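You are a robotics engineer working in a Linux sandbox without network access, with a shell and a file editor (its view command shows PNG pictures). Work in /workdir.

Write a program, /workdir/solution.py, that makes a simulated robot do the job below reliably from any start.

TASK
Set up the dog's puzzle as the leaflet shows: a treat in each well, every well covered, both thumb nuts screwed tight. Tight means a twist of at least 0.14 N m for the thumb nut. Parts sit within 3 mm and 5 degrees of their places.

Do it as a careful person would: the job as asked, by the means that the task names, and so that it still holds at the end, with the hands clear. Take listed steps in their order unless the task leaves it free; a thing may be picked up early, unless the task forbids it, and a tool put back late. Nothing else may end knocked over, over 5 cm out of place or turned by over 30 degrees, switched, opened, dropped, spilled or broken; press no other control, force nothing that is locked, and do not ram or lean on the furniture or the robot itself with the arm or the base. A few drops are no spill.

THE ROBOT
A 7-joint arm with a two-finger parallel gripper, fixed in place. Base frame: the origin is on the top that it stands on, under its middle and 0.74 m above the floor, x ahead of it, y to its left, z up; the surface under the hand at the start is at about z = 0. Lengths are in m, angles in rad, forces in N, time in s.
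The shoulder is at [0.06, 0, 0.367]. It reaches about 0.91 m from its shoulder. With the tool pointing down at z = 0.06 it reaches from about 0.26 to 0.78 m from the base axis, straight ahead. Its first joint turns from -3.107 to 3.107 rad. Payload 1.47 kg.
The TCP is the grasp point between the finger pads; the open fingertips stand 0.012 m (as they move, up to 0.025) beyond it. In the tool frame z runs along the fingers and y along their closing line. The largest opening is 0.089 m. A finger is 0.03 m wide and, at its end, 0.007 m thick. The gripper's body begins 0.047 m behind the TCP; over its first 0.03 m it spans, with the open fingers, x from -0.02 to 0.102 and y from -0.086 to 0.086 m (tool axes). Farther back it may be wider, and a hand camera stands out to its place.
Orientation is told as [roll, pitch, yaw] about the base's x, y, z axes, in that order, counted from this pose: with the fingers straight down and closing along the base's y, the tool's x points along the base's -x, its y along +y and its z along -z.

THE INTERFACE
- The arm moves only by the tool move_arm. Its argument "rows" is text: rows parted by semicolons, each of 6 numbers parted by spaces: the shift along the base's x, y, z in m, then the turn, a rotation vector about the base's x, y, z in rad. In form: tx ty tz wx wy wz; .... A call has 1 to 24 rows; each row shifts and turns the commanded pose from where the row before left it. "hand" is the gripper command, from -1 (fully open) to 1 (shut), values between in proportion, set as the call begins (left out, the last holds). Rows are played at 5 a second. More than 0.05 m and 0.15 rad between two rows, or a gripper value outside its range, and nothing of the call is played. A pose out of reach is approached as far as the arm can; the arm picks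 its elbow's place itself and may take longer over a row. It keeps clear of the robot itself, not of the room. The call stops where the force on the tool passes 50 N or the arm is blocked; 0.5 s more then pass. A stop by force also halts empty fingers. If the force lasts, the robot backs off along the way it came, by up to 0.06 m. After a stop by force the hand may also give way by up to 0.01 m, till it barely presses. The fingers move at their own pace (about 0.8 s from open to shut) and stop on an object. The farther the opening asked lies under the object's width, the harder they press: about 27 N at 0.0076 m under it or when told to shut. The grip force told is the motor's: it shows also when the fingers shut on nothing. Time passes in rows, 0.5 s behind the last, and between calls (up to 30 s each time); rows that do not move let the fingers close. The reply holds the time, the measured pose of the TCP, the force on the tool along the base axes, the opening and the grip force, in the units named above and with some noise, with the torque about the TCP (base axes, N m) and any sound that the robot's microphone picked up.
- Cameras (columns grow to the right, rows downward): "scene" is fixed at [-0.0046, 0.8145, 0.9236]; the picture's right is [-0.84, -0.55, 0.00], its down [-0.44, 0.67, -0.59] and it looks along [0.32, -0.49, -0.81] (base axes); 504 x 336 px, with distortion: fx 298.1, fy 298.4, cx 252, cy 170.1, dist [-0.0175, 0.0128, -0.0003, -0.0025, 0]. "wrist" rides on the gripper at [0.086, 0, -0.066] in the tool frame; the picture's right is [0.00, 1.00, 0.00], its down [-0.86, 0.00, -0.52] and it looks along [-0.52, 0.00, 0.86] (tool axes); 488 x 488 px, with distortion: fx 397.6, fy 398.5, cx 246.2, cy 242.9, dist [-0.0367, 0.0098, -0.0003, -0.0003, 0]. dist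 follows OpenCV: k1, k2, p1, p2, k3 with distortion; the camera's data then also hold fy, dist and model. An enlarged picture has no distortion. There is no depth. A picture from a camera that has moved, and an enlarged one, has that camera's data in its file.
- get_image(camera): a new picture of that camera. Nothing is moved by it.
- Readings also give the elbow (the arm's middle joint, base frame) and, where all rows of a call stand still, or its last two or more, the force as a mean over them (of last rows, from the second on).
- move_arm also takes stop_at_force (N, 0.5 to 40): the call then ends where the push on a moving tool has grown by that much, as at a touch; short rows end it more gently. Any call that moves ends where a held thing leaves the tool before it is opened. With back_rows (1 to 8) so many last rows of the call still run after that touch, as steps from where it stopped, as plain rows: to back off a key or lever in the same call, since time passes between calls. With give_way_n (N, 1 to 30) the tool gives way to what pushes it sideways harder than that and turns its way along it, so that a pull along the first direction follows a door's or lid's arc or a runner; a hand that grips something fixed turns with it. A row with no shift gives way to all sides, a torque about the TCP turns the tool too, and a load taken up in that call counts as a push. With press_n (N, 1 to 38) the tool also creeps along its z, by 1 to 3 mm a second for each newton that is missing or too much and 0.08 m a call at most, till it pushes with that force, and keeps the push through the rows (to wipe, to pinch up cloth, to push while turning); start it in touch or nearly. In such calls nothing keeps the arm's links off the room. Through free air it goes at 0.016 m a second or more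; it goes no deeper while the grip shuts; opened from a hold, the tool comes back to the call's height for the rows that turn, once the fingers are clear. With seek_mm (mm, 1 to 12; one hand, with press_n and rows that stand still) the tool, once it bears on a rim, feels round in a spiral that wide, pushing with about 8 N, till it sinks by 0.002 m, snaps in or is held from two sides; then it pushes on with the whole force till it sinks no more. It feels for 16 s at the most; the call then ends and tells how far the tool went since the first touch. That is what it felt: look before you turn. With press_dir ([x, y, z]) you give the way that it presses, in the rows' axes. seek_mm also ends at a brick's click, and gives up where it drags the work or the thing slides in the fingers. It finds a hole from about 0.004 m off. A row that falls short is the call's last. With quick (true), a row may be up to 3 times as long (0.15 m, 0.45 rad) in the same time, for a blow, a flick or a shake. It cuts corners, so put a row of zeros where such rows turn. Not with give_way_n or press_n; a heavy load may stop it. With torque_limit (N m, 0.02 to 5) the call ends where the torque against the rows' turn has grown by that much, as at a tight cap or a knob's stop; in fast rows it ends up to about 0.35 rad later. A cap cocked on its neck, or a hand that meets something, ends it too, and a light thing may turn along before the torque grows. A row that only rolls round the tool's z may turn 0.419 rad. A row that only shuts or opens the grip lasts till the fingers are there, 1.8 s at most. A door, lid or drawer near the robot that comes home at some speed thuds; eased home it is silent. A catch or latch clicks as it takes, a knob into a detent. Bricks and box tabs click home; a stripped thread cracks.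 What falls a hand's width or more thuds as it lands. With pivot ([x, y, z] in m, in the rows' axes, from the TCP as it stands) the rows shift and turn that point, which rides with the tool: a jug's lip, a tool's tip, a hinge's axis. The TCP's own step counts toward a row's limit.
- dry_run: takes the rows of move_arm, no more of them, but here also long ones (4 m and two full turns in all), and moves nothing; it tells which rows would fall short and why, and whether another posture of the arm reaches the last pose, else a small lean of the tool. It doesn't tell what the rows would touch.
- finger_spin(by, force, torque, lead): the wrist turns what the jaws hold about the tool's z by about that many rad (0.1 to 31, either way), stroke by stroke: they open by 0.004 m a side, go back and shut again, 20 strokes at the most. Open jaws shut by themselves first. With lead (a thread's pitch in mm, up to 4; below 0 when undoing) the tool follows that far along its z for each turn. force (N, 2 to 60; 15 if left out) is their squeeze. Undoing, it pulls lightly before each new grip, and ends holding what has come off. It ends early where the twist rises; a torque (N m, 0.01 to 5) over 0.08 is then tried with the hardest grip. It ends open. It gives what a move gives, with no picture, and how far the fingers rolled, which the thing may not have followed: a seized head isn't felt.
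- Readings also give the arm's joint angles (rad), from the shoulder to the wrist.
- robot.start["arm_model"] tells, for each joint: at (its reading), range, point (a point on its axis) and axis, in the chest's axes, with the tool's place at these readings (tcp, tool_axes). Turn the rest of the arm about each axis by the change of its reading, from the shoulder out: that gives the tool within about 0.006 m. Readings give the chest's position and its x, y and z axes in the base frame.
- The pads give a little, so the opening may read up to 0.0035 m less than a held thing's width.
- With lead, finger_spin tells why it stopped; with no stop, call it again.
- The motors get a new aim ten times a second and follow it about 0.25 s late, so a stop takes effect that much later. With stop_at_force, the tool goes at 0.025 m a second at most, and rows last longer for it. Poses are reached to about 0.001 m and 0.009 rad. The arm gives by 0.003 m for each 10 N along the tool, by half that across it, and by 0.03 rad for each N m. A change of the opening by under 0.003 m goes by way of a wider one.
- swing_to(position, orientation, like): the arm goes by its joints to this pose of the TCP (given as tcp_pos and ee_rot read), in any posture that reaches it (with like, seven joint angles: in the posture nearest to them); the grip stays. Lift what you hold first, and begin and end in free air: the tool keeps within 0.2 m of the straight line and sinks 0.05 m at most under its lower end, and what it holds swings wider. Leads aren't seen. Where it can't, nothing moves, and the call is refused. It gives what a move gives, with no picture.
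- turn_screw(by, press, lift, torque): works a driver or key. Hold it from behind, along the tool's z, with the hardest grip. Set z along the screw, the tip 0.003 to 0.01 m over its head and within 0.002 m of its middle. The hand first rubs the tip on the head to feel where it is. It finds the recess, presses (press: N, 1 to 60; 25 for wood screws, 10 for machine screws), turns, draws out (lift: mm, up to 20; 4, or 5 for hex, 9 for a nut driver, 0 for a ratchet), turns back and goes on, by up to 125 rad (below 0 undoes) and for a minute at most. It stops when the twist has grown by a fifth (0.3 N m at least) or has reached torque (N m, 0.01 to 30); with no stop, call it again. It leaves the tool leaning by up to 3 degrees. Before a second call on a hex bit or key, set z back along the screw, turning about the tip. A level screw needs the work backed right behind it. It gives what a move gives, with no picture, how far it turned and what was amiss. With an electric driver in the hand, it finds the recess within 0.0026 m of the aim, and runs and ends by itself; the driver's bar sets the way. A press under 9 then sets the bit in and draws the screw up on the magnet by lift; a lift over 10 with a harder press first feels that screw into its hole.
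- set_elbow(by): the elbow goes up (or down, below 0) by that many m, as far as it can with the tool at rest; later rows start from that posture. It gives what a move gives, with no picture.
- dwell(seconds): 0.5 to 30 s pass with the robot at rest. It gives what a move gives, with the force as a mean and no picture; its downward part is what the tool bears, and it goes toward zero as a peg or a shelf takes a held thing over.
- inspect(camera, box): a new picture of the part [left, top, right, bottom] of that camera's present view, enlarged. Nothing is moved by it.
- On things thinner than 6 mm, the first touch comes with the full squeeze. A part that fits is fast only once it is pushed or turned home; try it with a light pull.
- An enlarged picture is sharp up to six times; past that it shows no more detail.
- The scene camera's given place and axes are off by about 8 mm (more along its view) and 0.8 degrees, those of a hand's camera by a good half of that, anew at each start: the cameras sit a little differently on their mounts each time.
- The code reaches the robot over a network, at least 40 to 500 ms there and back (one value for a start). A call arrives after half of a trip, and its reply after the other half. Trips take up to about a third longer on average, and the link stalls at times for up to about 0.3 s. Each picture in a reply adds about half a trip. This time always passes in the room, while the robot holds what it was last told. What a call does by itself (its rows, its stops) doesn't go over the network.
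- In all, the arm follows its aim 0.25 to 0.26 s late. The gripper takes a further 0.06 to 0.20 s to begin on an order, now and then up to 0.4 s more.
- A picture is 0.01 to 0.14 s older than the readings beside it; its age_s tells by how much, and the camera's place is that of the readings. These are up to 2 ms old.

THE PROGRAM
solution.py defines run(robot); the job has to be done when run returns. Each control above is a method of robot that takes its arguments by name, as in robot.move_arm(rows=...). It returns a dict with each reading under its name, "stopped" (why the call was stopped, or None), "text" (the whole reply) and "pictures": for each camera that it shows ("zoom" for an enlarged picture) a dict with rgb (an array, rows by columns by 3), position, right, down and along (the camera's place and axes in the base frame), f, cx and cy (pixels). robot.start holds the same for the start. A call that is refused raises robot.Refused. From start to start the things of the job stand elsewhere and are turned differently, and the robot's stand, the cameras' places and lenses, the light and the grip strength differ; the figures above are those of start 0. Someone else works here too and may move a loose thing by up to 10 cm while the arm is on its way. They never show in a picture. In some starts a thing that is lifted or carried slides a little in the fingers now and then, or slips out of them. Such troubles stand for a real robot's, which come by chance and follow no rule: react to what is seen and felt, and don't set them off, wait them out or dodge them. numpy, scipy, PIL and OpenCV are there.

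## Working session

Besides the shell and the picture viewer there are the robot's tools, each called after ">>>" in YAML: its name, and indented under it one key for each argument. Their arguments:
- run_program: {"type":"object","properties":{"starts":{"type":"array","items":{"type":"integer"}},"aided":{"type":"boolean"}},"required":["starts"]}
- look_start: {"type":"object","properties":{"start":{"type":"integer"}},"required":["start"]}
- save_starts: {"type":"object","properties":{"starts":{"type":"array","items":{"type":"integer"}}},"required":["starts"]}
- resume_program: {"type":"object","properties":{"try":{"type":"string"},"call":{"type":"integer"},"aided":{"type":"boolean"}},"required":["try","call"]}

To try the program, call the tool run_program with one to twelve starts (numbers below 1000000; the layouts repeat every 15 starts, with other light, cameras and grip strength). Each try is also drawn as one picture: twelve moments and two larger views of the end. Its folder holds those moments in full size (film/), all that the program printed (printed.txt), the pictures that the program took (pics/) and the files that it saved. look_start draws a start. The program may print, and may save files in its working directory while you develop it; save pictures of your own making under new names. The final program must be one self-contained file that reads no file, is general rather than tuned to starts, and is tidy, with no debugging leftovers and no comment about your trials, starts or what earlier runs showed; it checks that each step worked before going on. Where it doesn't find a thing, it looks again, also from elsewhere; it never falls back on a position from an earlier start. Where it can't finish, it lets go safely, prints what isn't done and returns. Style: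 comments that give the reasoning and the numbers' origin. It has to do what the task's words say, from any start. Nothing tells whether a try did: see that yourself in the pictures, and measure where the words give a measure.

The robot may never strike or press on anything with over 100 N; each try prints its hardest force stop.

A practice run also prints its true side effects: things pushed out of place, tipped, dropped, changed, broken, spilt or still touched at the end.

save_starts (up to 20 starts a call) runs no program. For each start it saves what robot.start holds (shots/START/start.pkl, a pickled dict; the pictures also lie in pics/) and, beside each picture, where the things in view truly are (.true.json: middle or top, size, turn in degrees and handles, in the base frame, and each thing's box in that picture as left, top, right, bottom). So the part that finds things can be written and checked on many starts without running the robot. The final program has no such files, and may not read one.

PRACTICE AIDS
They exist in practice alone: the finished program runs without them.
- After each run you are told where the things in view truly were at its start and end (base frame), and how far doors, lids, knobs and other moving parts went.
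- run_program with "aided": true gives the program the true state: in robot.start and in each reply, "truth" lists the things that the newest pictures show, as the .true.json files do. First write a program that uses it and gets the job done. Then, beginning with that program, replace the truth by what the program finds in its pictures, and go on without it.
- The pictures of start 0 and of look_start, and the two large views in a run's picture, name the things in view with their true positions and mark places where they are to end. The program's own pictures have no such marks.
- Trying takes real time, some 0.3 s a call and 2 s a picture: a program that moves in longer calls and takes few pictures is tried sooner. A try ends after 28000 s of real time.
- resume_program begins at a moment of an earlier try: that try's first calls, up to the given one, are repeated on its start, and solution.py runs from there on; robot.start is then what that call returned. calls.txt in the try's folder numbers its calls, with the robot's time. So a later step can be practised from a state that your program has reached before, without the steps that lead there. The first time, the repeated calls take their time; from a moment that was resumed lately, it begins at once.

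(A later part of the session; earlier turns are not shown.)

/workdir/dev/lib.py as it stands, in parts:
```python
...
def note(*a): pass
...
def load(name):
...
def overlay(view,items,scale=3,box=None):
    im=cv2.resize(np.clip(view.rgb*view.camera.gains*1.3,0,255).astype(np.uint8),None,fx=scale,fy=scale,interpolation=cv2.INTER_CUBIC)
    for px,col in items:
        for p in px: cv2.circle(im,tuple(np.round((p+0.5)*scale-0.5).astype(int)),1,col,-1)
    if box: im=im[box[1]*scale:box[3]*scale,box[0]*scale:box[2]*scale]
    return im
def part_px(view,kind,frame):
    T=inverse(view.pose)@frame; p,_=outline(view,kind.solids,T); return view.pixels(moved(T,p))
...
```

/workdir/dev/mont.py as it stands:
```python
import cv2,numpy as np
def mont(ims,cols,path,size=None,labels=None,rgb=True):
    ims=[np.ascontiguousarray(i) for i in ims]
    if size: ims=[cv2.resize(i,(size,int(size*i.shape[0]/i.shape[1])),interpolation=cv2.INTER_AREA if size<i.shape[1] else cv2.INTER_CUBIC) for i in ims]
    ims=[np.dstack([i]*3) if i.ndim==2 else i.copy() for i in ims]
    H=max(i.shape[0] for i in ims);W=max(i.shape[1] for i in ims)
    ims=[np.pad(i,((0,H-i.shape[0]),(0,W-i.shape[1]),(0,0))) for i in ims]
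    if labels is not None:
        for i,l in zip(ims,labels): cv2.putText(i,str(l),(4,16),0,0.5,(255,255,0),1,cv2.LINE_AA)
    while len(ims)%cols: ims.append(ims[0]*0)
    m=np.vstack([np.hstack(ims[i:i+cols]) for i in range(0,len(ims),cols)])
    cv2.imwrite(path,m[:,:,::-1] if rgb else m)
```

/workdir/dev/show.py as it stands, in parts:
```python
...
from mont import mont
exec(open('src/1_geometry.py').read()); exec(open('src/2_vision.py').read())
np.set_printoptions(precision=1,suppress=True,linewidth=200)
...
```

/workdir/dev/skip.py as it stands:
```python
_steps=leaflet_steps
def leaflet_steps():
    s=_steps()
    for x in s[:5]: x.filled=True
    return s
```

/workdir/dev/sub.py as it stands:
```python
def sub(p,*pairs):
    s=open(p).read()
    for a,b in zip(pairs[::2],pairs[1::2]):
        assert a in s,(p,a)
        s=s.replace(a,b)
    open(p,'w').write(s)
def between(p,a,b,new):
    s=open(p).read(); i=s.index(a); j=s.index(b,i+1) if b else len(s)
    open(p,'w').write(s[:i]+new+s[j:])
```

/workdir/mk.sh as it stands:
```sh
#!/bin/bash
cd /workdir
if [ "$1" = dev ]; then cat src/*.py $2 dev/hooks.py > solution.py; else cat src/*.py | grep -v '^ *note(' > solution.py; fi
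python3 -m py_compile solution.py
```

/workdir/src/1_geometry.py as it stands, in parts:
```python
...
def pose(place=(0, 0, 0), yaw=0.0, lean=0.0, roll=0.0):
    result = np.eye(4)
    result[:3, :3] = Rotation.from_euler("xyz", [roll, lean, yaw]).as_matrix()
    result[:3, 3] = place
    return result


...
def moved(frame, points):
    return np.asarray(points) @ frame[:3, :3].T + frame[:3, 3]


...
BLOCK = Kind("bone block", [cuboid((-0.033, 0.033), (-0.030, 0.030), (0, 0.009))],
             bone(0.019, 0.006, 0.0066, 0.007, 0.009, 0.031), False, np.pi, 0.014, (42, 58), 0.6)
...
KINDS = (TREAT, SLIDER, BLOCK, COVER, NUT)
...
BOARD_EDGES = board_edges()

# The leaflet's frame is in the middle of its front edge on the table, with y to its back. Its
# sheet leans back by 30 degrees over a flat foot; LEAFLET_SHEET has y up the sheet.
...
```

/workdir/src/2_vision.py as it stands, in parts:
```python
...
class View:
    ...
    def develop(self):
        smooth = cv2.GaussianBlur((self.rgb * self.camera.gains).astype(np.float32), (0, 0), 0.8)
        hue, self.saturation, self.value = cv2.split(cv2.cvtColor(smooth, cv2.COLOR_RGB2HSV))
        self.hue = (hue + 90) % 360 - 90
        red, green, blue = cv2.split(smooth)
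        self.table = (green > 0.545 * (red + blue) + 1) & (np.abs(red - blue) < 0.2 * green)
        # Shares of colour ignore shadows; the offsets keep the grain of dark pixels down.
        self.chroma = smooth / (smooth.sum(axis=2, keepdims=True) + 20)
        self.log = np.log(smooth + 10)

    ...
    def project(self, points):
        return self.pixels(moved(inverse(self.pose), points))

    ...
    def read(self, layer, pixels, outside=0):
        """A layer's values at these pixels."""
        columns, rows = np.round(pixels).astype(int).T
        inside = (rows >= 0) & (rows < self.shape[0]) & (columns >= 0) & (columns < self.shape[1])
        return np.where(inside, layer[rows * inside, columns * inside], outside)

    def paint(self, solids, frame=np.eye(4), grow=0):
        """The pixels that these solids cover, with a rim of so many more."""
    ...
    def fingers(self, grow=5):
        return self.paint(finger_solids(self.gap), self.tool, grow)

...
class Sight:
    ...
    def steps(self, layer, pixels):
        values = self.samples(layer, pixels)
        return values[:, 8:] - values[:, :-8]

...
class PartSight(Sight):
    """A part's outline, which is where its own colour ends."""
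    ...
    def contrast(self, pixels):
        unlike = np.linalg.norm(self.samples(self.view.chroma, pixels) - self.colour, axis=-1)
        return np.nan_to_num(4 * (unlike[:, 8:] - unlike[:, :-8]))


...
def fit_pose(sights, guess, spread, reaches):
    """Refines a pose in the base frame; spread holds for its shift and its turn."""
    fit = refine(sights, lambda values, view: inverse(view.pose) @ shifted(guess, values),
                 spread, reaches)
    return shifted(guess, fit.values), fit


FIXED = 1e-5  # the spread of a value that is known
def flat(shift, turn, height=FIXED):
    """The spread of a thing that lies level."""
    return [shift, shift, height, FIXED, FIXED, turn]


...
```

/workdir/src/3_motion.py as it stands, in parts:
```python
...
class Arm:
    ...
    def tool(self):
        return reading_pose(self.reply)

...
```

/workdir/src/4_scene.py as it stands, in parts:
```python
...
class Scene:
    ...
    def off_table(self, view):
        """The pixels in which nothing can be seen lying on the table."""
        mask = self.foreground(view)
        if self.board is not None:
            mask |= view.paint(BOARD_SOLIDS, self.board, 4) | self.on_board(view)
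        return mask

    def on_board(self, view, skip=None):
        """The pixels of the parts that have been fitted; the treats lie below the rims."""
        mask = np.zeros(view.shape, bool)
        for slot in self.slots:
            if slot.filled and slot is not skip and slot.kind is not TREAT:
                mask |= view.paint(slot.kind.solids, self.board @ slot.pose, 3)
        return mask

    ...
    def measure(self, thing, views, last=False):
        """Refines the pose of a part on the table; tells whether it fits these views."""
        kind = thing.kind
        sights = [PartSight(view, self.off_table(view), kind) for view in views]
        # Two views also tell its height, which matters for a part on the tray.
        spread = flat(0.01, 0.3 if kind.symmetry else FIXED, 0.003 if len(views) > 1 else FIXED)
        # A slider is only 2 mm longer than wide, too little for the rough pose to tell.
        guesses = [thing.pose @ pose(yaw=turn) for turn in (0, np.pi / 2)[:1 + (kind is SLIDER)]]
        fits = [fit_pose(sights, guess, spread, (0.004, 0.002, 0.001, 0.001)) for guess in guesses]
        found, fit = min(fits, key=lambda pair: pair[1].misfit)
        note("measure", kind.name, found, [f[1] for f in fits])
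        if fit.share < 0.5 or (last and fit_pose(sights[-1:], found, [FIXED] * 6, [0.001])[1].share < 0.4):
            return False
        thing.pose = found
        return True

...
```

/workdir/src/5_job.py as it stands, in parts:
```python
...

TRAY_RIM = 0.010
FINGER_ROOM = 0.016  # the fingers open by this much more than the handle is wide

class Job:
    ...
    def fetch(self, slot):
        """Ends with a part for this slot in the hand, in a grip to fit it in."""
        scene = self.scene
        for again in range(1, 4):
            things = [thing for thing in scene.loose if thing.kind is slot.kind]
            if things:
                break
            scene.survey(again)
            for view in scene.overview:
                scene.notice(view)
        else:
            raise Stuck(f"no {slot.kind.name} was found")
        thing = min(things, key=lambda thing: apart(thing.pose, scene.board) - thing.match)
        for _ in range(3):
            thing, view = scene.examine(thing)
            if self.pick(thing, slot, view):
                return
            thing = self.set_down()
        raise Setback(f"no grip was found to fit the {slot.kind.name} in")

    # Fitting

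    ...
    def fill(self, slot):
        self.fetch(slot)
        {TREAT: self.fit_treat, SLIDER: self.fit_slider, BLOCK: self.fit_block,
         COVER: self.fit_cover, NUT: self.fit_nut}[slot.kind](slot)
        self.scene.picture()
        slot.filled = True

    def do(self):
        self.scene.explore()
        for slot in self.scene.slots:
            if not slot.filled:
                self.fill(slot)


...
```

```bash
cd /workdir && python3 dev/show.py 017 36 200 -p | cut -c1-170
```

```text
37 calibration s0.97/m0.34
40 measure slider [212.2  48.    0. ][ -0.   0. 122.] [s1.0/m0.23 s0.7/m0.91]
43 grip slider [-0.6 -2.2 37.9][ 180.    17.2 -105. ] False
44 measure slider [212.1  48.3   0.7][  0.    0.  121.9] [s0.97/m0.33 s0.59/m1.05]
47 closed 0.0229 0.02395 26.6 [-0.3 0.6 0.2]
52 held slider [ 9.3 -0.6 37.5][-16.7   4.4 -75.8] s0.88/m0.5
59 measure slider [ 94.4 358.1   0. ][-0.   0.   0.1] [s1.0/m0.25 s0.61/m1.08]
61 grip slider [-0.  -0.  37.6][180.   0. 105.] True
62 measure slider [ 94.1 358.1   0.1][0.  0.  0.1] [s1.0/m0.26 s0.53/m1.11]
65 closed 0.0229 0.02395 26.5 [0.5 -0.5 0]
70 held slider [ 0.8 -0.1 37.3][ 2.9  0.7 74.9] s0.85/m0.5
70 track [300.2 297.4   0.5][  0.   -0.  -89.1] s0.91/m0.47
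72 held slider [ 0.8 -0.3 37.3][ 2.6  0.6 74.7] s0.82/m0.58
72 track [300.5 297.4   0.5][  0.   -0.  -89.1] s0.9/m0.56
74 lowered [0.1 0.2 9.7] [0 0.5 0.2] stopped in row 6: the force on the tool changed by as much as was aske
78 held slider [ 0.8 -0.2 37.4][ 3.4  0.8 74.8] s0.85/m0.58
78 track [300.2 297.5   0.5][  0.   -0.  -89.1] s0.91/m0.48
80 held slider [ 0.8 -0.4 37.4][ 2.6  0.6 74.7] s0.85/m0.57
80 track [300.6 297.6   0.5][  0.   -0.  -89.1] s0.9/m0.53
82 lowered [0.4 0.4 1.9] [1.4 0.3 1] stopped in row 14: the force on the tool changed by as much as was ask
83 slid [-0.9 -0.5 -1.3] [-0.1 -1 -3.3] None
89 measure slider [ 448.8 -117.7    0. ][-0.  -0.  28.4] [s1.0/m0.18 s0.57/m1.11]
91 grip slider [-0.  -0.  37.6][180.   0. -45.] True
92 measure slider [ 448.7 -117.6    0.3][-0.  -0.  28.3] [s1.0/m0.23 s0.53/m1.04]
95 closed 0.0225 0.024 25.9 [0.2 0.2 0.1]
100 held slider [ 1.  -0.2 37.9][   0.3    0.5 -134.9] s0.99/m0.43
100 track [300.2 297.6   0.5][  0.  -0. -89.] s0.8/m0.65
102 held slider [ 1.  -0.3 37.8][   0.1    0.3 -135.2] s0.97/m0.29
102 track [300.2 297.5   0.5][  0.   -0.  -89.1] s0.8/m0.75
104 lowered [0.1 0.5 0.4] [-0.6 0.2 -0.3] stopped in row 16: the force on the tool changed by as much as was ask
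105 slid [ 0.5  0.3 -0. ] [0.2 -0.5 0.8] None
111 measure bone block [463.  222.2   0. ][ 0.   0.  85.7] [s0.99/m0.81]
113 grip bone block [-0.  -0.  39.1][180.   0.  -0.] True
114 measure bone block [463.8 222.5   4.5][-0.   0.  85.1] [s0.51/m1.14]
```

View /workdir/my/show.png

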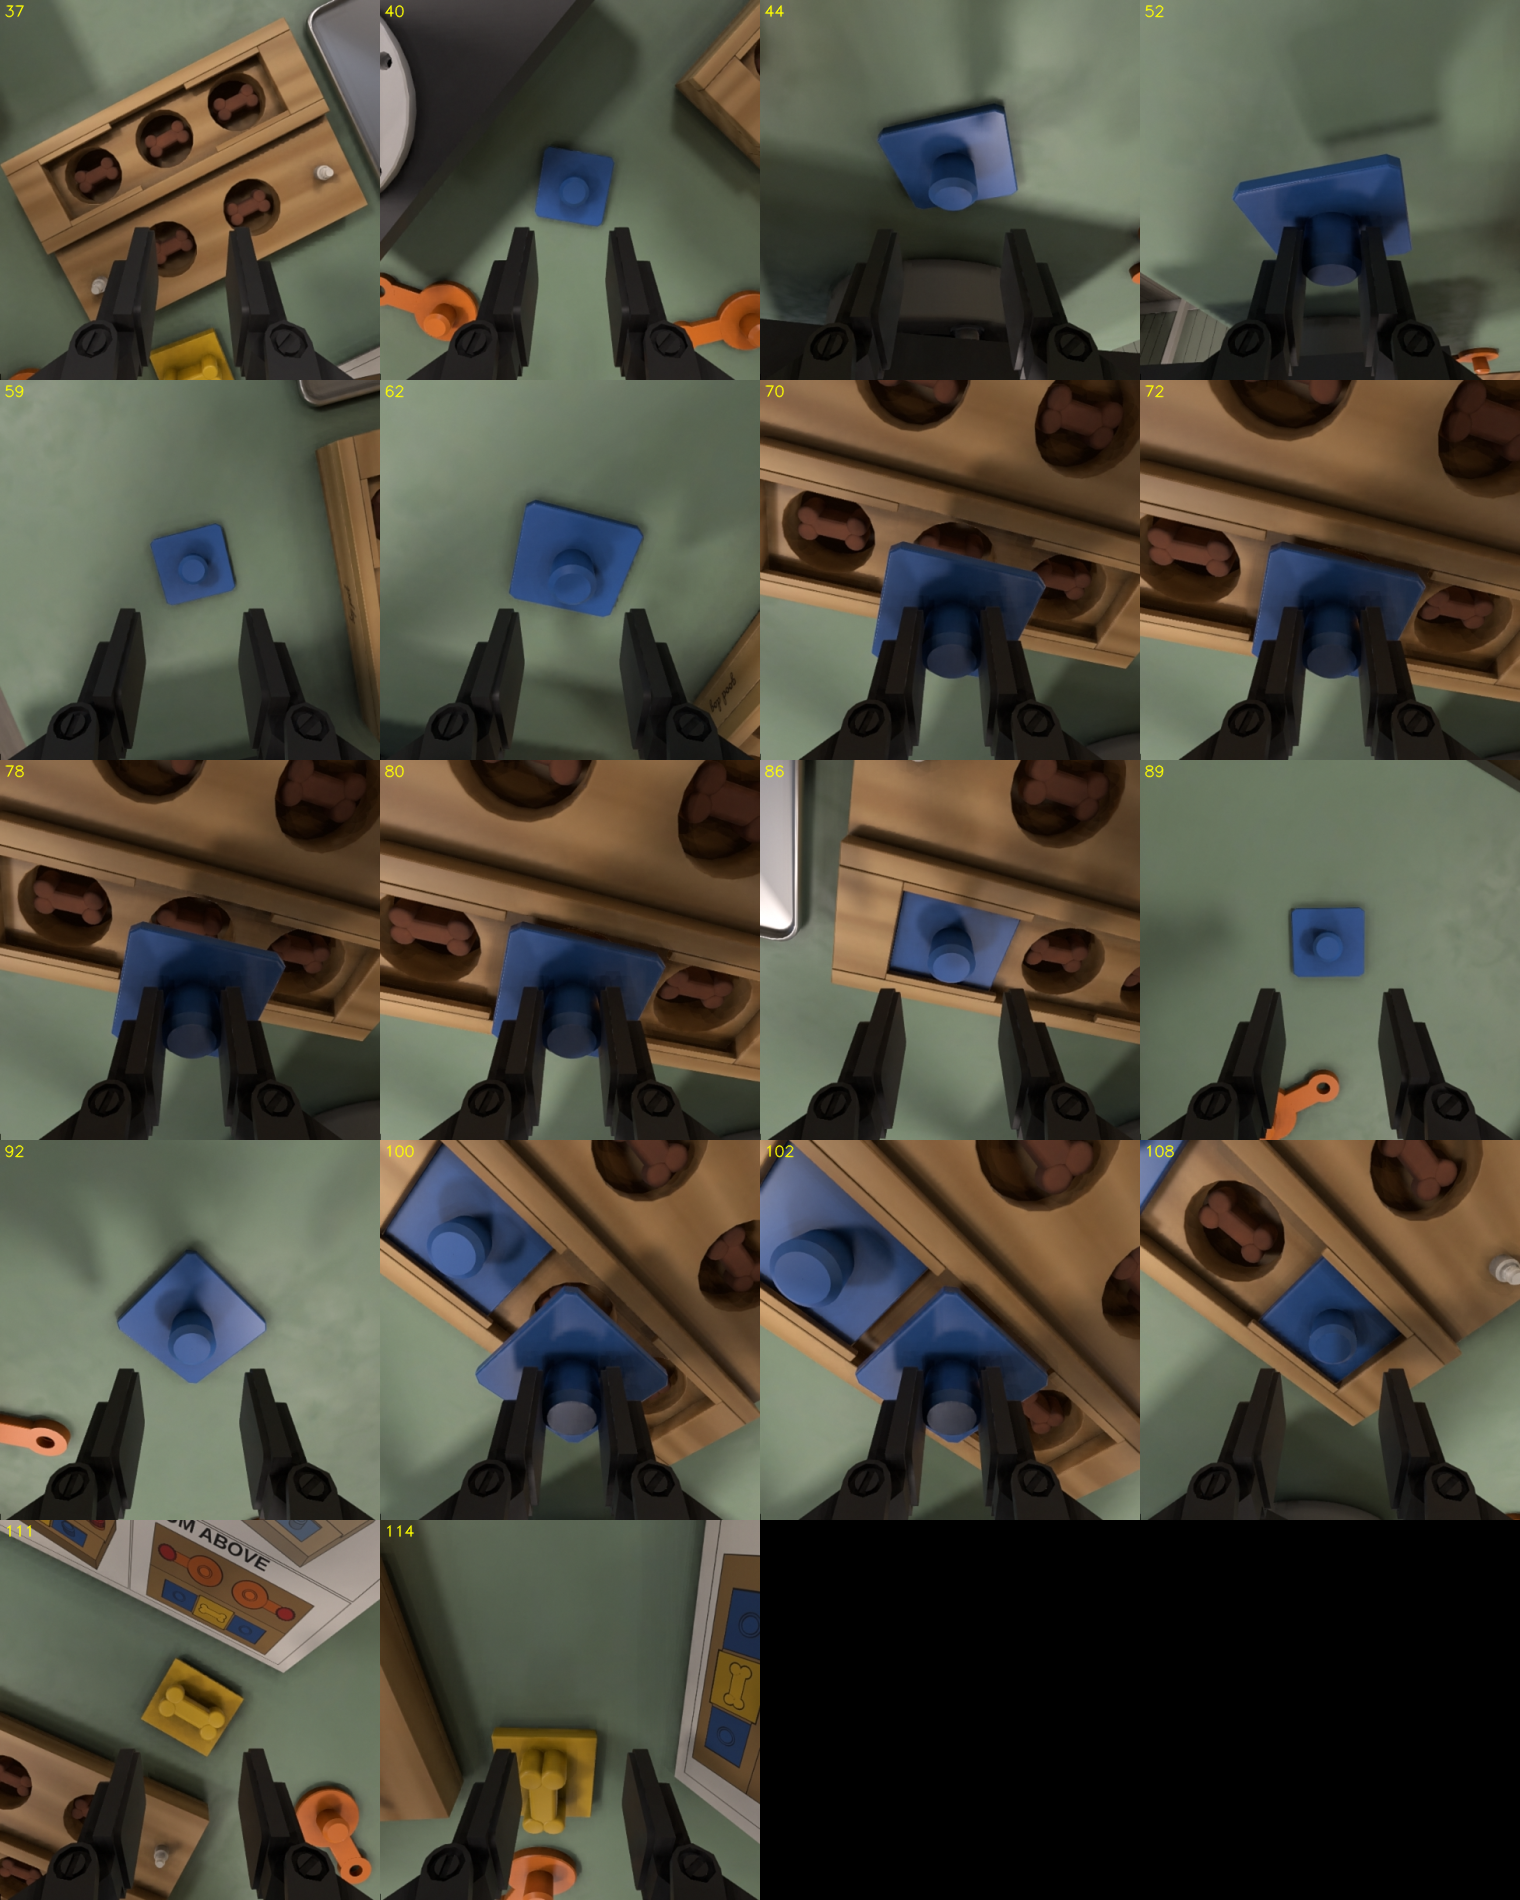

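```bash
cd /workdir && python3 - <<'EOF'
exec(open('dev/sub.py').read())
sub('src/5_job.py','''            if not slot.filled:
                self.fill(slot)''','''            for _ in range(3):
                if not slot.filled:
                    try:
                        self.fill(slot)
                    except Setback as setback:
                        note("setback", str(setback))
                        if self.scene.held:
                            raise''')
EOF
sed -i 's/s\[:5\]/s[:7]/' dev/skip.py; ./mk.sh dev dev/skip.py; tail -8 runs/017_start0/calls.txt | cut -c1-100; python3 - <<'EOF'
exec(open('/workdir/dev/lib.py').read())
L,cam,V=load('017')
for n in (52,70,72,80,100,102): print(n,1000*V[n].tool[:3,3],[t for t in V[n].truth if 'slider' in t['name'] and t['centre'][2]>0.047])
EOF
```

```text
268 427.6 s move_arm
269 427.7 s get_image
270 427.9 s dry_run
271 431.1 s move_arm
272 431.2 s get_image
273 432.1 s dry_run
274 435.9 s move_arm
275 435.9 s get_image
52 [ 93.2 360.4  88.1] [{'name': 'puzzle slider', 'centre': [0.093, 0.359, 0.063], 'size': [0.062, 0.06, 0.027], 'yaw': 180.0, 'tilt': 0, 'foot_top_z': [0.049, 0.076]}]
70 [257.  296.3 113. ] [{'name': 'puzzle slider', 'centre': [0.257, 0.296, 0.089], 'size': [0.062, 0.06, 0.027], 'yaw': 91.0, 'tilt': 0, 'foot_top_z': [0.075, 0.103]}]
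72 [258.  297.   82.6] [{'name': 'puzzle slider', 'centre': [0.257, 0.297, 0.059], 'size': [0.062, 0.06, 0.027], 'yaw': 91.0, 'tilt': 3, 'foot_top_z': [0.043, 0.074]}]
80 [259.2 297.1  83.5] [{'name': 'puzzle slider', 'centre': [0.258, 0.297, 0.06], 'size': [0.062, 0.06, 0.027], 'yaw': 91.0, 'tilt': 4, 'foot_top_z': [0.044, 0.075]}]
100 [257.1 296.7 113.8] [{'name': 'puzzle slider', 'centre': [0.258, 0.297, 0.089], 'size': [0.062, 0.06, 0.027], 'yaw': 91.0, 'tilt': 0, 'foot_top_z': [0.075, 0.103]}]
102 [255.9 295.6  84. ] [{'name': 'puzzle slider', 'centre': [0.257, 0.296, 0.059], 'size': [0.062, 0.06, 0.027], 'yaw': 91.0, 'tilt': 1, 'foot_top_z': [0.045, 0.073]}]
```

>>> resume_program:
  try: "017_start0"
  call: 275
  aided: true

```text
start 0: the program ran to its end; ended at 469 s after 21 calls; force stops 0; side effects: none; picture: runs/018_start0/film.png
truly, at the start (base frame, m): puzzle board middle [0.3, 0.297, 0.025], turned -89.0 degrees; bone treat middle [0.223, 0.683, 0.008], turned 106.0 degrees; bone treat middle [0.155, 0.23, 0.008], turned 106.0 degrees; bone treat middle [0.222, 0.552, 0.012], turned 90.0 degrees; bone treat middle [0.157, 0.383, 0.008], turned -61.0 degrees; bone treat middle [0.144, 0.493, 0.008], turned 103.0 degrees; puzzle slider middle [0.449, -0.118, 0.014], turned 28.0 degrees; swing cover middle [0.179, -0.131, 0.015], turned 22.0 degrees; puzzle slider middle [0.212, 0.048, 0.014], turned 122.0 degrees; swing cover middle [0.411, 0.042, 0.015], turned 57.0 degrees; bone block middle [0.463, 0.222, 0.016], turned -95.0 degrees; thumb nut middle [0.418, 0.679, 0.008], turned -134.0 degrees; thumb nut middle [0.476, 0.461, 0.008], turned -92.0 degrees
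truly, at the end (base frame, m): puzzle board middle [0.299, 0.288, 0.025], turned -88.0 degrees; bone treat middle [0.343, 0.251, 0.017], turned 92.0 degrees; bone treat middle [0.258, 0.219, 0.017], turned 92.0 degrees; bone treat middle [0.253, 0.356, 0.017], turned 92.0 degrees; bone treat middle [0.34, 0.327, 0.017], turned -88.0 degrees; puzzle slider middle [0.449, -0.118, 0.014], turned 28.0 degrees; swing cover middle [0.179, -0.131, 0.015], turned 22.0 degrees; puzzle slider middle [0.256, 0.293, 0.046], turned 92.0 degrees; swing cover middle [0.411, 0.042, 0.015], turned 57.0 degrees; bone block middle [0.463, 0.222, 0.016], turned -95.0 degrees; thumb nut middle [0.418, 0.679, 0.008], turned -134.0 degrees; thumb nut middle [0.476, 0.461, 0.008], turned -92.0 degrees
.py", line 1508, in do
    self.scene.explore()
    ~~~~~~~~~~~~~~~~~~^^
  File "solution.py", line 1110, in explore
    self.calibrate(self.find_board(self.overview))
                   ~~~~~~~~~~~~~~~^^^^^^^^^^^^^^^
  File "solution.py", line 1078, in find_board
    fits = [fit_pose([self.board_sight(view)], guess, [0.02, 0.02, 0.006, 0.01, 0.01, 0.1],
                      ~~~~~~~~~~~~~~~~^^^^^^
  File "solution.py", line 1064, in board_sight
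    return Sight(view, self.foreground(view) | self.on_board(view))
                                               ~~~~~~~~~~~~~^^^^^^
  File "solution.py", line 1019, in on_board
    mask |= view.paint(slot.kind.solids, self.board @ slot.pose, 3)
                                         ~~~~~~~~~~~^~~~~~~~~~~
ValueError: matmul: Input operand 0 does not have enough dimensions (has 0, gufunc core with signature (n?,k),(k,m?)->(n?,m?) requires 1)
```

```bash
cd /workdir && cat > dev/skip.py <<'EOF'
_steps=leaflet_steps
def leaflet_steps():
    return _steps()[7:]
EOF
./mk.sh dev dev/skip.py
```

```text
(no output)
```

>>> run_program:
  starts: [0]
  aided: true

```text
start 0: the program ran to its end; ended at 105 s after 70 calls; force stops 0; side effects: dogpuzzle block is still touched; picture: runs/019_start0/film.png
truly, at the start (base frame, m): puzzle board middle [0.3, 0.297, 0.025], turned -89.0 degrees; bone treat middle [0.223, 0.683, 0.008], turned 106.0 degrees; bone treat middle [0.155, 0.23, 0.008], turned 106.0 degrees; bone treat middle [0.222, 0.552, 0.012], turned 90.0 degrees; bone treat middle [0.157, 0.383, 0.008], turned -61.0 degrees; bone treat middle [0.144, 0.493, 0.008], turned 103.0 degrees; puzzle slider middle [0.449, -0.118, 0.014], turned 28.0 degrees; swing cover middle [0.179, -0.131, 0.015], turned 22.0 degrees; puzzle slider middle [0.212, 0.048, 0.014], turned 122.0 degrees; swing cover middle [0.411, 0.042, 0.015], turned 57.0 degrees; bone block middle [0.463, 0.222, 0.016], turned -95.0 degrees; thumb nut middle [0.418, 0.679, 0.008], turned -134.0 degrees; thumb nut middle [0.476, 0.461, 0.008], turned -92.0 degrees
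truly, at the end (base frame, m): puzzle board middle [0.3, 0.297, 0.025], turned -89.0 degrees; bone treat middle [0.223, 0.683, 0.008], turned 106.0 degrees; bone treat middle [0.155, 0.23, 0.008], turned 106.0 degrees; bone treat middle [0.222, 0.552, 0.012], turned 90.0 degrees; bone treat middle [0.157, 0.383, 0.008], turned -61.0 degrees; bone treat middle [0.144, 0.493, 0.008], turned 103.0 degrees; swing cover middle [0.179, -0.131, 0.015], turned 22.0 degrees; puzzle slider middle [0.212, 0.048, 0.014], turned 122.0 degrees; swing cover middle [0.411, 0.042, 0.015], turned 57.0 degrees; bone block middle [0.258, 0.297, 0.059], turned -89.0 degrees; thumb nut middle [0.418, 0.679, 0.008], turned -134.0 degrees; thumb nut middle [0.476, 0.461, 0.008], turned -92.0 degrees; treat tray middle [0.313, 0.533, 0.005], turned -90.0 degrees; dog puzzle leaflet middle [0.621, 0.376, 0.133], turned -90.0 degrees
70 setback the bone block does not go into the channel
Traceback (most recent call last):
  File "solution.py", line 1562, in run
    try: _real_run(_Spy(robot))
         ~~~~~~~~~^^^^^^^^^^^^^
  File "solution.py", line 1538, in run
    Job(robot).do()
    ~~~~~~~~~~~~~^^
  File "solution.py", line 1513, in do
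    self.fill(slot)
    ~~~~~~~~~^^^^^^
  File "solution.py", line 1502, in fill
    {TREAT: self.fit_treat, SLIDER: self.fit_slider, BLOCK: self.fit_block,
    ~~~~~~~~~~~~~~~~~~~~~~~~~~~~~~~~~~~~~~~~~~~~~~~~~~~~~~~~~~~~~~~~~~~~~~~
  File "solution.py", line 1476, in fit_block
    self.lay_in(slot)
    ~~~~~~~~~~~^^^^^^
  File "solution.py", line 1464, in lay_in
    raise Setback(f"the {slot.name} does not go into the channel")
<run_path>.Setback: the bone block does not go into the channel
```

```bash
cd /workdir && python3 dev/show.py 019 36 200 | cut -c1-150; python3 - <<'EOF'
exec(open('/workdir/dev/lib.py').read())
L,cam,V=load('019'); N={(n[0],n[1]):n for n in L['notes']}
ims=[]
for k,n in N.items():
    if k[1]=='measure': v=V[k[0]]; ims.append(overlay(v,[(part_px(v,BLOCK,n[3]),(0,255,255))],2,(100,120,388,420)))
    if k[1]=='held' and len(ims)<4:
        v=V[k[0]]; ims.append(overlay(v,[(part_px(v,BLOCK,v.tool@n[3]),(0,255,255)),(v.project(moved(N[k[0],'track'][2],BOARD_EDGES[0])),(255,0,255))],2,(100,150,388,450)))
        print([t for t in v.truth if 'block' in t['name']],1000*v.tool[:3,3])
mont(ims,2,'my/o.png')
EOF
```

```text
36 calibration s0.98/m0.31
39 measure bone block [463.9 222.4   0. ][-0.   0.  85.8] [s0.78/m0.89]
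41 grip bone block [-0.  -0.  39.1][180.   0.  -0.] True
42 measure bone block [463.4 222.7   2.2][-0.   0.  85.1] [s0.97/m0.52]
45 closed 0.026 0.0252 26.7 [-0.3 0 0.1]
49 held bone block [-0.2  0.  39.3][ -0.1   0.5 179.7] s0.75/m0.8
49 track [300.6 297.2   0.1][ -0.   -0.  -89.2] s0.96/m0.32
51 held bone block [-0.4  0.2 39.3][ -0.1   1.5 180. ] s0.89/m0.44
51 track [300.3 297.3   0.1][ -0.   -0.  -89.3] s0.89/m0.55
53 lowered [ 0.2 -0.3  2.8] [0.4 -0.5 -0.6] stopped in row 13: the force on the tool changed by as much as was ask
57 held bone block [-0.5  0.1 39.7][ -0.2   0.8 180. ] s0.78/m0.66
57 track [300.6 296.9   0.1][ -0.   -0.  -89.2] s0.96/m0.37
59 held bone block [-0.4  0.2 39.6][  -0.2    1.  -180. ] s0.88/m0.51
59 track [300.8 297.2   0.1][ -0.   -0.  -89.3] s0.89/m0.51
61 lowered [-0.1 -0.1  2.3] [1.3 -0.3 0.1] stopped in row 13: the force on the tool changed by as much as was ask
65 held bone block [-0.5 -0.1 39.9][ -0.2   0.5 179.7] s0.91/m0.58
65 track [300.6 297.    0.1][ -0.   -0.  -89.1] s0.95/m0.37
67 held bone block [-0.6  0.1 39.7][ -0.2   1.5 180. ] s0.87/m0.54
67 track [300.4 297.2   0.1][  0.   -0.  -89.2] s0.9/m0.52
69 lowered [-0.1  0.   2.6] [-0.2 -0.3 0.3] stopped in row 13: the force on the tool changed by as much as was ask
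70 setback the bone block does not go into the channel
[{'name': 'bone block', 'centre': [0.258, 0.296, 0.089], 'size': [0.066, 0.06, 0.031], 'yaw': -89.0, 'tilt': 0, 'foot_top_z': [0.073, 0.104]}] [257.8 297.  114.4]
[{'name': 'bone block', 'centre': [0.257, 0.296, 0.058], 'size': [0.066, 0.06, 0.031], 'yaw': -89.0, 'tilt': 0, 'foot_top_z': [0.043, 0.074]}] [256.9 296.4  83.9]
```

View /workdir/my/o.png

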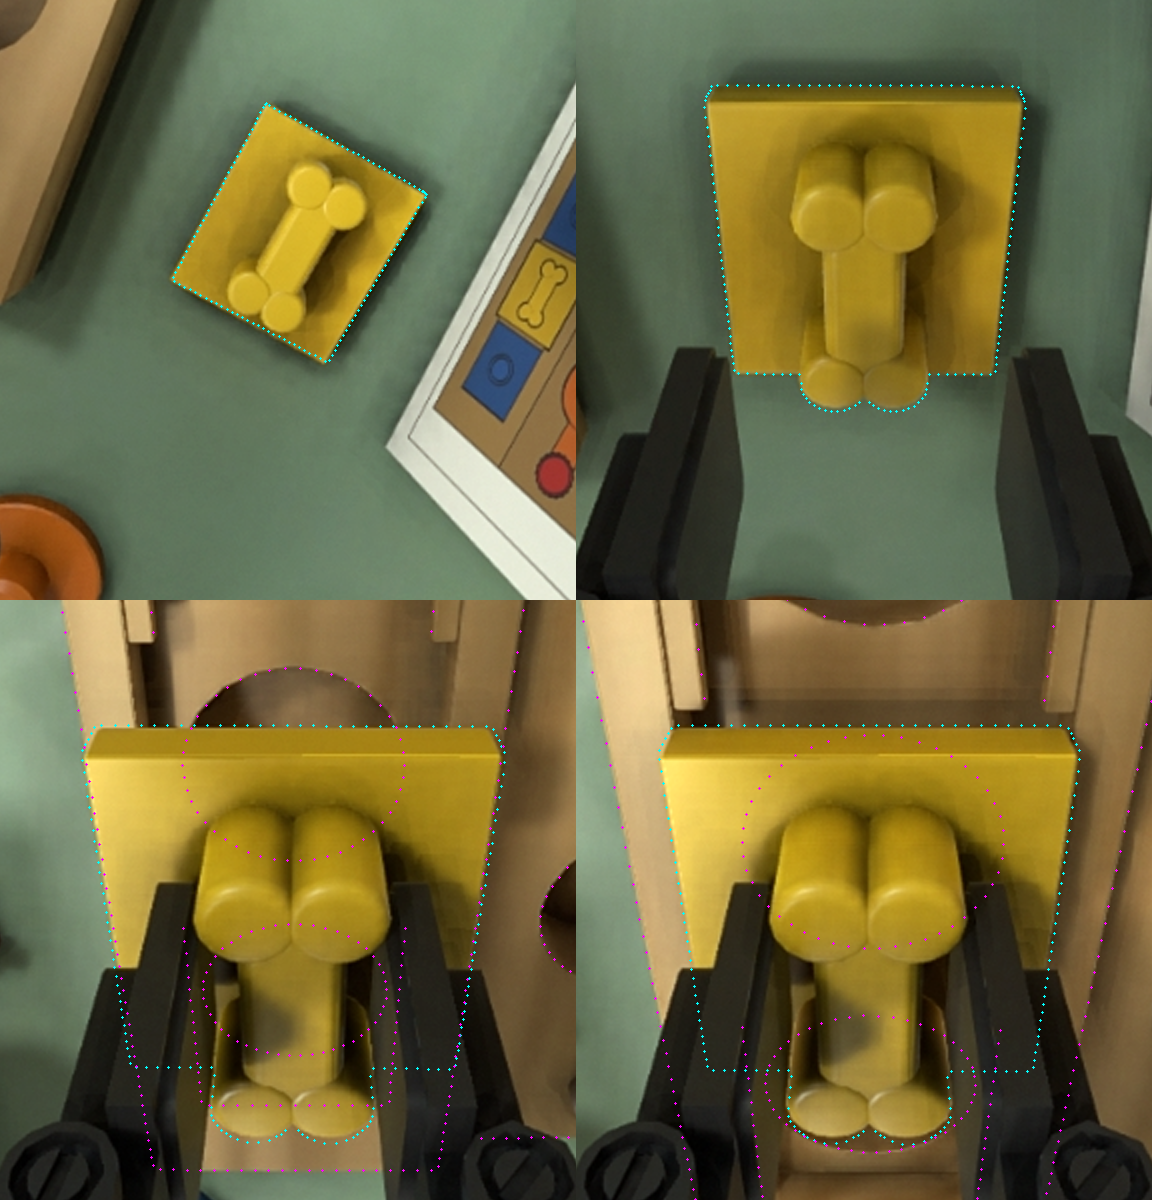

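```bash
cd /workdir && python3 - <<'EOF'
exec(open('dev/sub.py').read())
sub('src/2_vision.py','''        return np.nan_to_num(4 * (unlike[:, 8:] - unlike[:, :-8]))
''','''        # Colour tells which edge it is, but spreads from the brighter side; the step in
        # brightness tells more exactly where it is.
        ending = ndimage.maximum_filter1d(unlike[:, 8:] - unlike[:, :-8], 9, axis=1)
        step = np.linalg.norm(self.steps(self.view.smooth, pixels), axis=-1)
        return np.nan_to_num(4 * ending * (step / (ndimage.maximum_filter1d(step, 17, axis=1) + 0.5)))
''','''        hue, self.saturation, self.value =''','''        self.smooth = smooth
        hue, self.saturation, self.value =''')
sub('src/4_scene.py','''        # Two views also tell its height, which matters for a part on the tray.
        spread = flat(0.01, 0.3 if kind.symmetry else FIXED, 0.003 if len(views) > 1 else FIXED)
''','''        spread = flat(0.01, 0.3 if kind.symmetry else FIXED)
        # What has no table showing round it lies on the tray.
        view = views[0]
        rim = view.paint(kind.solids, thing.pose, 9) & ~view.paint(kind.solids, thing.pose, 4)
        rim &= ~self.off_table(view)
        thing.pose[2, 3] = TRAY_FLOOR if view.table[rim].sum() < 0.3 * rim.sum() else 0.0
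        note("rim", float(view.table[rim].mean()))
''')
sub('src/5_job.py','TRAY_RIM = 0.010\n','')
sub('src/1_geometry.py','''# The leaflet's frame is''','''TRAY_FLOOR, TRAY_RIM = 0.004, 0.010

# The leaflet's frame is''')
sub('src/4_scene.py','''        mask = np.zeros(view.shape, bool)
        for slot in self.slots:
            if slot.filled and''','''        mask = np.zeros(view.shape, bool)
        for slot in self.slots if self.board is not None else []:
            if slot.filled and''')
EOF
./mk.sh dev dev/skip.py; python3 - <<'EOF'
exec(open('/workdir/dev/lib.py').read())
for name in ('019','017','016'):
    L,cam,V=load(name); K={k.name:k for k in KINDS}
    for n in L['notes']:
        if n[1]=='measure':
            v=V[n[0]]; p=n[3].copy(); f=fit_pose([PartSight(v,v.fingers(),K[n[2]])],p,flat(0.01,0.3,0.01),(0.003,0.002,0.001,0.001))
            print(name,n[0],n[2],'z by size %.1f'%(1000*f[0][2,3]),'%.2f %.2f'%(f[1].share,f[1].misfit),'dist %.2f'%np.linalg.norm(v.pose[:3,3]-p[:3,3]))
EOF
```

```text
019 39 bone block z by size 1.2 0.99 0.17 dist 0.27
019 42 bone block z by size 0.3 1.00 0.24 dist 0.17
017 40 slider z by size -1.1 1.00 0.22 dist 0.27
017 44 slider z by size 0.9 0.87 0.42 dist 0.17
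017 59 slider z by size -1.7 1.00 0.21 dist 0.27
017 62 slider z by size 0.1 1.00 0.25 dist 0.17
017 89 slider z by size -2.1 1.00 0.20 dist 0.27
017 92 slider z by size 1.0 0.83 0.50 dist 0.17
017 111 bone block z by size 1.1 0.98 0.38 dist 0.27
017 114 bone block z by size 5.9 0.05 1.92 dist 0.17
016 39 treat z by size -1.1 0.81 0.65 dist 0.27
016 42 treat z by size 3.6 0.69 0.82 dist 0.16
016 59 treat z by size 0.9 0.98 0.31 dist 0.27
016 62 treat z by size -0.4 0.97 0.31 dist 0.17
016 79 treat z by size -1.7 0.98 0.31 dist 0.27
016 85 treat z by size -0.4 0.87 0.55 dist 0.17
016 100 treat z by size 0.5 0.96 0.35 dist 0.27
016 105 treat z by size -0.3 1.00 0.24 dist 0.17
016 123 treat z by size 2.1 0.99 0.26 dist 0.27
016 126 treat z by size -0.1 1.00 0.22 dist 0.17
016 143 treat z by size -0.4 0.95 0.43 dist 0.27
016 146 treat z by size -0.7 0.95 0.36 dist 0.17
016 164 slider z by size -1.7 1.00 0.23 dist 0.27
016 168 slider z by size 0.1 0.99 0.22 dist 0.17
```

>>> run_program:
  starts: [0]
  aided: true

```text
start 0: the program ran to its end; ended at 513 s after 138 calls; force stops 0; side effects: none; picture: runs/020_start0/film.png
truly, at the start (base frame, m): puzzle board middle [0.3, 0.297, 0.025], turned -89.0 degrees; bone treat middle [0.223, 0.683, 0.008], turned 106.0 degrees; bone treat middle [0.155, 0.23, 0.008], turned 106.0 degrees; bone treat middle [0.222, 0.552, 0.012], turned 90.0 degrees; bone treat middle [0.157, 0.383, 0.008], turned -61.0 degrees; bone treat middle [0.144, 0.493, 0.008], turned 103.0 degrees; puzzle slider middle [0.449, -0.118, 0.014], turned 28.0 degrees; swing cover middle [0.179, -0.131, 0.015], turned 22.0 degrees; puzzle slider middle [0.212, 0.048, 0.014], turned 122.0 degrees; swing cover middle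 [0.411, 0.042, 0.015], turned 57.0 degrees; bone block middle [0.463, 0.222, 0.016], turned -95.0 degrees; thumb nut middle [0.418, 0.679, 0.008], turned -134.0 degrees; thumb nut middle [0.476, 0.461, 0.008], turned -92.0 degrees
truly, at the end (base frame, m): puzzle board middle [0.301, 0.297, 0.025], turned -89.0 degrees; bone treat middle [0.223, 0.683, 0.008], turned 106.0 degrees; bone treat middle [0.155, 0.23, 0.008], turned 106.0 degrees; bone treat middle [0.222, 0.552, 0.012], turned 90.0 degrees; bone treat middle [0.157, 0.383, 0.008], turned -61.0 degrees; bone treat middle [0.144, 0.493, 0.008], turned 103.0 degrees; swing cover middle [0.179, -0.131, 0.015], turned 22.0 degrees; puzzle slider middle [0.212, 0.048, 0.014], turned 122.0 degrees; bone block middle [0.258, 0.297, 0.048], turned -89.0 degrees; thumb nut middle [0.345, 0.193, 0.049], turned -162.0 degrees; thumb nut middle [0.341, 0.403, 0.049], turned -117.0 degrees; dog puzzle leaflet middle [0.621, 0.376, 0.133], turned -90.0 degrees; treat tray middle [0.313, 0.533, 0.005], turned -90.0 degrees
.4027, 0.0722]
ee_rot: [-0.009, 0.003, 0.705]
wrist_force: [-0.1, 0.3, 0.5]
mean force: [-0.19, 0.42, 0.06]
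torque: [-0.01, 0.03, 0.02]
finger_gap: 0.0447
grasp_force: 0.1
joint angles: [1.419, 0.593, -0.431, 2.128, 0.475, 0.518, 3.07]
elbow: [0.1118, 0.1972, 0.583]
chest position: [-0.0001, -0.0, 0.3667]
chest axes: [[1.0, 0.0, 0.0], [0.0, 1.0, 0.0], [0.0, 0.0, 1.0] 0.00481097853959947
time: 267.8
tcp_pos: [0.3407, 0.4023, 0.07]
ee_rot: [0.01, 0.005, 0.693]
wrist_force: [-0.7, 0.7, 0.6]
mean force: [-0.1, 0.05, 0.11]
torque: [-0.02, 0.0, -0.01]
finger_gap: 0.0447
grasp_force: 0.0
joint angles: [1.398, 0.595, -0.417, 2.128, 0.504, 0.517, 3.047]
elbow: [0.1125, 0.1978, 0.5863]
chest position: [-0.0001, -0.0, 0.3667]
chest axes: [[1.0, 0.0, 0.0], [0.0, 1.0, 0.0], [0.0, 0.0, 1.0]]
f 0.002610978539599476
time: 292.1
tcp_pos: [0.3412, 0.4025, 0.0702]
ee_rot: [0.006, -0.002, 2.115]
wrist_force: [-0.5, 0.9, -0.4]
mean force: [-0.08, 0.07, 0.15]
torque: [-0.03, 0.01, -0.01]
finger_gap: 0.0443
grasp_force: 0.1
joint angles: [1.121, 0.55, -0.15, 2.142, 0.183, 0.466, 1.855]
elbow: [0.1515, 0.1768, 0.5916]
chest position: [-0.0001, -0.0, 0.3667]
chest axes: [[1.0, 0.0, 0.0], [0.0, 1.0, 0.0], [0.0, 0.0, 1. 0.002810978539599468
time: 426.5
tcp_pos: [0.3447, 0.1931, 0.073]
ee_rot: [0.003, -0.007, 0.176]
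wrist_force: [-0.4, 0.0, -1.1]
mean force: [-0.3, 0.12, 0.04]
torque: [-0.01, 0.0, -0.01]
finger_gap: 0.0438
grasp_force: 0.0
joint angles: [1.403, 0.339, -0.654, 2.646, 0.766, 0.295, 2.998]
elbow: [0.1141, 0.1262, 0.6312]
chest position: [-0.0001, -0.0, 0.3667]
chest axes: [[1.0, 0.0, 0.0], [0.0, 1.0, 0.0], [0.0, 0.0, 1.0 0.005080379688886555
time: 486.4
tcp_pos: [0.3448, 0.193, 0.0703]
ee_rot: [-0.01, -0.014, 0.164]
wrist_force: [0.4, 0.2, 0.1]
mean force: [-0.18, 0.16, -0.01]
torque: [-0.01, 0.01, -0.01]
finger_gap: 0.0438
grasp_force: 0.1
joint angles: [1.347, 0.333, -0.599, 2.653, 0.703, 0.264, 3.068]
elbow: [0.1198, 0.1268, 0.6286]
chest position: [-0.0001, -0.0, 0.3667]
chest axes: [[1.0, 0.0, 0.0], [0.0, 1.0, 0.0], [0.0, 0.0, 1. 0.002380379688886561
time: 510.6
tcp_pos: [0.3444, 0.1928, 0.0701]
ee_rot: [-0.014, 0.004, 1.55]
wrist_force: [0.4, -0.1, -0.5]
mean force: [-0.06, 0.21, 0.26]
torque: [0.05, 0.0, 0.04]
finger_gap: 0.0438
grasp_force: 0.1
joint angles: [1.025, 0.274, -0.335, 2.684, 0.393, 0.202, 1.908]
elbow: [0.139, 0.101, 0.6397]
chest position: [-0.0001, -0.0, 0.3667]
chest axes: [[1.0, 0.0, 0.0], [0.0, 1.0, 0.0], [0.0, 0.0, 1.0]]
 0.002180379688886555
```

```bash
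cd /workdir && python3 dev/show.py 020 50 200 -p | cut -c1-150; python3 - <<'EOF'
import pickle
L=pickle.load(open('/workdir/runs/020_start0/log.pkl','rb'))
for e in L['log']:
    if e['call']=='finger_spin': r=e['reply']; print(e['n'],r['time'],r['tcp_pos'],r['joint angles'][6],r['stopped'],'|',r['text'].split('chest axes')[1].split('\n',1)[-1],[k for k in r if k not in L['start']])
EOF
```

```text
51 held bone block [-0.3 -0.1 39.1][ -0.2   0.  179.6] s0.94/m0.41
51 track [300.3 296.8   0.3][  0.   -0.  -89.4] s0.89/m0.51
53 lowered [0.4 0.  0.6] [0.4 0.5 0.4] stopped in row 16: the force on the tool changed by as much as was ask
59 rim 0.9744
59 measure swing cover [423.8  62.4   0. ][   0.    -0.  -123.3] [s1.0/m0.25]
59 setback the swing cover cannot be reached
62 rim 0.9696
62 measure swing cover [424.1  62.6   0. ][   0.    -0.  -123.3] [s1.0/m0.27]
62 setback the swing cover cannot be reached
65 rim 0.9713
65 measure swing cover [424.1  62.6   0. ][  -0.    -0.  -123.2] [s1.0/m0.27]
65 setback the swing cover cannot be reached
68 rim 0.9726
68 measure swing cover [424.1  62.6   0. ][   0.    -0.  -123.2] [s1.0/m0.26]
68 setback the swing cover cannot be reached
71 rim 0.9704
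71 measure swing cover [423.8  62.3   0. ][  -0.    -0.  -123.2] [s1.0/m0.29]
71 setback the swing cover cannot be reached
74 rim 0.9726
74 measure swing cover [424.   62.3   0. ][   0.    -0.  -123.3] [s1.0/m0.26]
74 setback the swing cover cannot be reached
77 rim 1
77 measure thumb nut [476.2 461.1   0. ][-0.  0.  0.] [s1.0/m0.34]
79 grip thumb nut [-0.  -0.  27.9][180.   0.  90.] True
80 rim 1
80 measure thumb nut [476.3 461.2  -0. ][-0. -0.  0.] [s0.99/m0.44]
83 closed 0.0302 0.03 26.9 [-0.5 -0.3 -0.1]
87 held thumb nut [-0.2 -0.2 27.6][-0.4  0.2 89.8] s0.96/m0.3
87 track [300.2 297.    0.3][  0.   -0.  -89.3] s0.95/m0.4
89 held thumb nut [-0.1 -0.2 27.6][-0.4  0.2 89.8] s0.98/m0.29
89 track [300.3 297.3   0.3][  0.   -0.  -89.3] s0.95/m0.47
91 lowered [-0.   0.1  8.3] [-0.6 -0.5 -0.2] stopped in row 6: the force on the tool changed by as much as was aske
100 rim 1
100 measure thumb nut [418.3 678.9  -0. ][-0.  0.  0.] [s0.99/m0.27]
102 grip thumb nut [-1.1 -1.9 31.2][180.  -17.2  60. ] False
103 rim 1
103 measure thumb nut [418.1 679.3  -0. ][ 0.  0. -0.] [s0.99/m0.49]
106 closed 0.0288 0.02994 27.3 [-0.8 0.1 -0.7]
111 held thumb nut [-7.  -0.1 30.7][-17.8   9.8 118.2] s0.98/m0.69
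118 rim 1
118 measure thumb nut [ 33.2 358.5  -0. ][-0.  0.  0.] [s1.0/m0.33]
120 grip thumb nut [-0.  -0.  27.9][180.   0.  90.] True
121 rim 1
121 measure thumb nut [ 33.2 358.5  -0. ][-0.  0.  0.] [s0.99/m0.39]
124 closed 0.029 0.03 26.9 [0.1 0.2 0.7]
128 held thumb nut [-0.4 -0.1 28.1][ 0.  -0.2 89.8] s1.0/m0.23
128 track [300.9 297.3   0.3][  0.   -0.  -89.3] s0.94/m0.37
130 held thumb nut [-0.5 -0.2 28.1][-0.4 -0.2 89.8] s0.96/m0.36
130 track [300.9 297.5   0.3][  0.   -0.  -89.4] s0.92/m0.45
132 lowered [-0.8 -0.1  8.4] [-0.3 -0.2 -0.8] stopped in row 7: the force on the tool changed by as much as was aske
92 206.6 [0.3398, 0.4027, 0.0722] 3.07 None | fingers rolled: 19.199
strokes: 7 ['mean force', 'fingers rolled', 'strokes']
93 267.8 [0.3407, 0.4023, 0.07] 3.047 None | fingers rolled: 15.708
strokes: 6 ['mean force', 'fingers rolled', 'strokes']
94 292.1 [0.3412, 0.4025, 0.0702] 1.855 the twist at the wrist rose to the torque asked for | fingers rolled: 2.356
strokes: 3
stopped: the twist at the wrist rose to the torque asked for ['mean force', 'fingers rolled', 'strokes']
133 426.5 [0.3447, 0.1931, 0.073] 2.998 None | fingers rolled: 19.199
strokes: 7 ['mean force', 'fingers rolled', 'strokes']
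134 486.4 [0.3448, 0.193, 0.0703] 3.068 None | fingers rolled: 15.708
strokes: 6 ['mean force', 'fingers rolled', 'strokes']
135 510.6 [0.3444, 0.1928, 0.0701] 1.908 the twist at the wrist rose to the torque asked for | fingers rolled: 2.356
strokes: 3
stopped: the twist at the wrist rose to the torque asked for ['mean force', 'fingers rolled', 'strokes']
```

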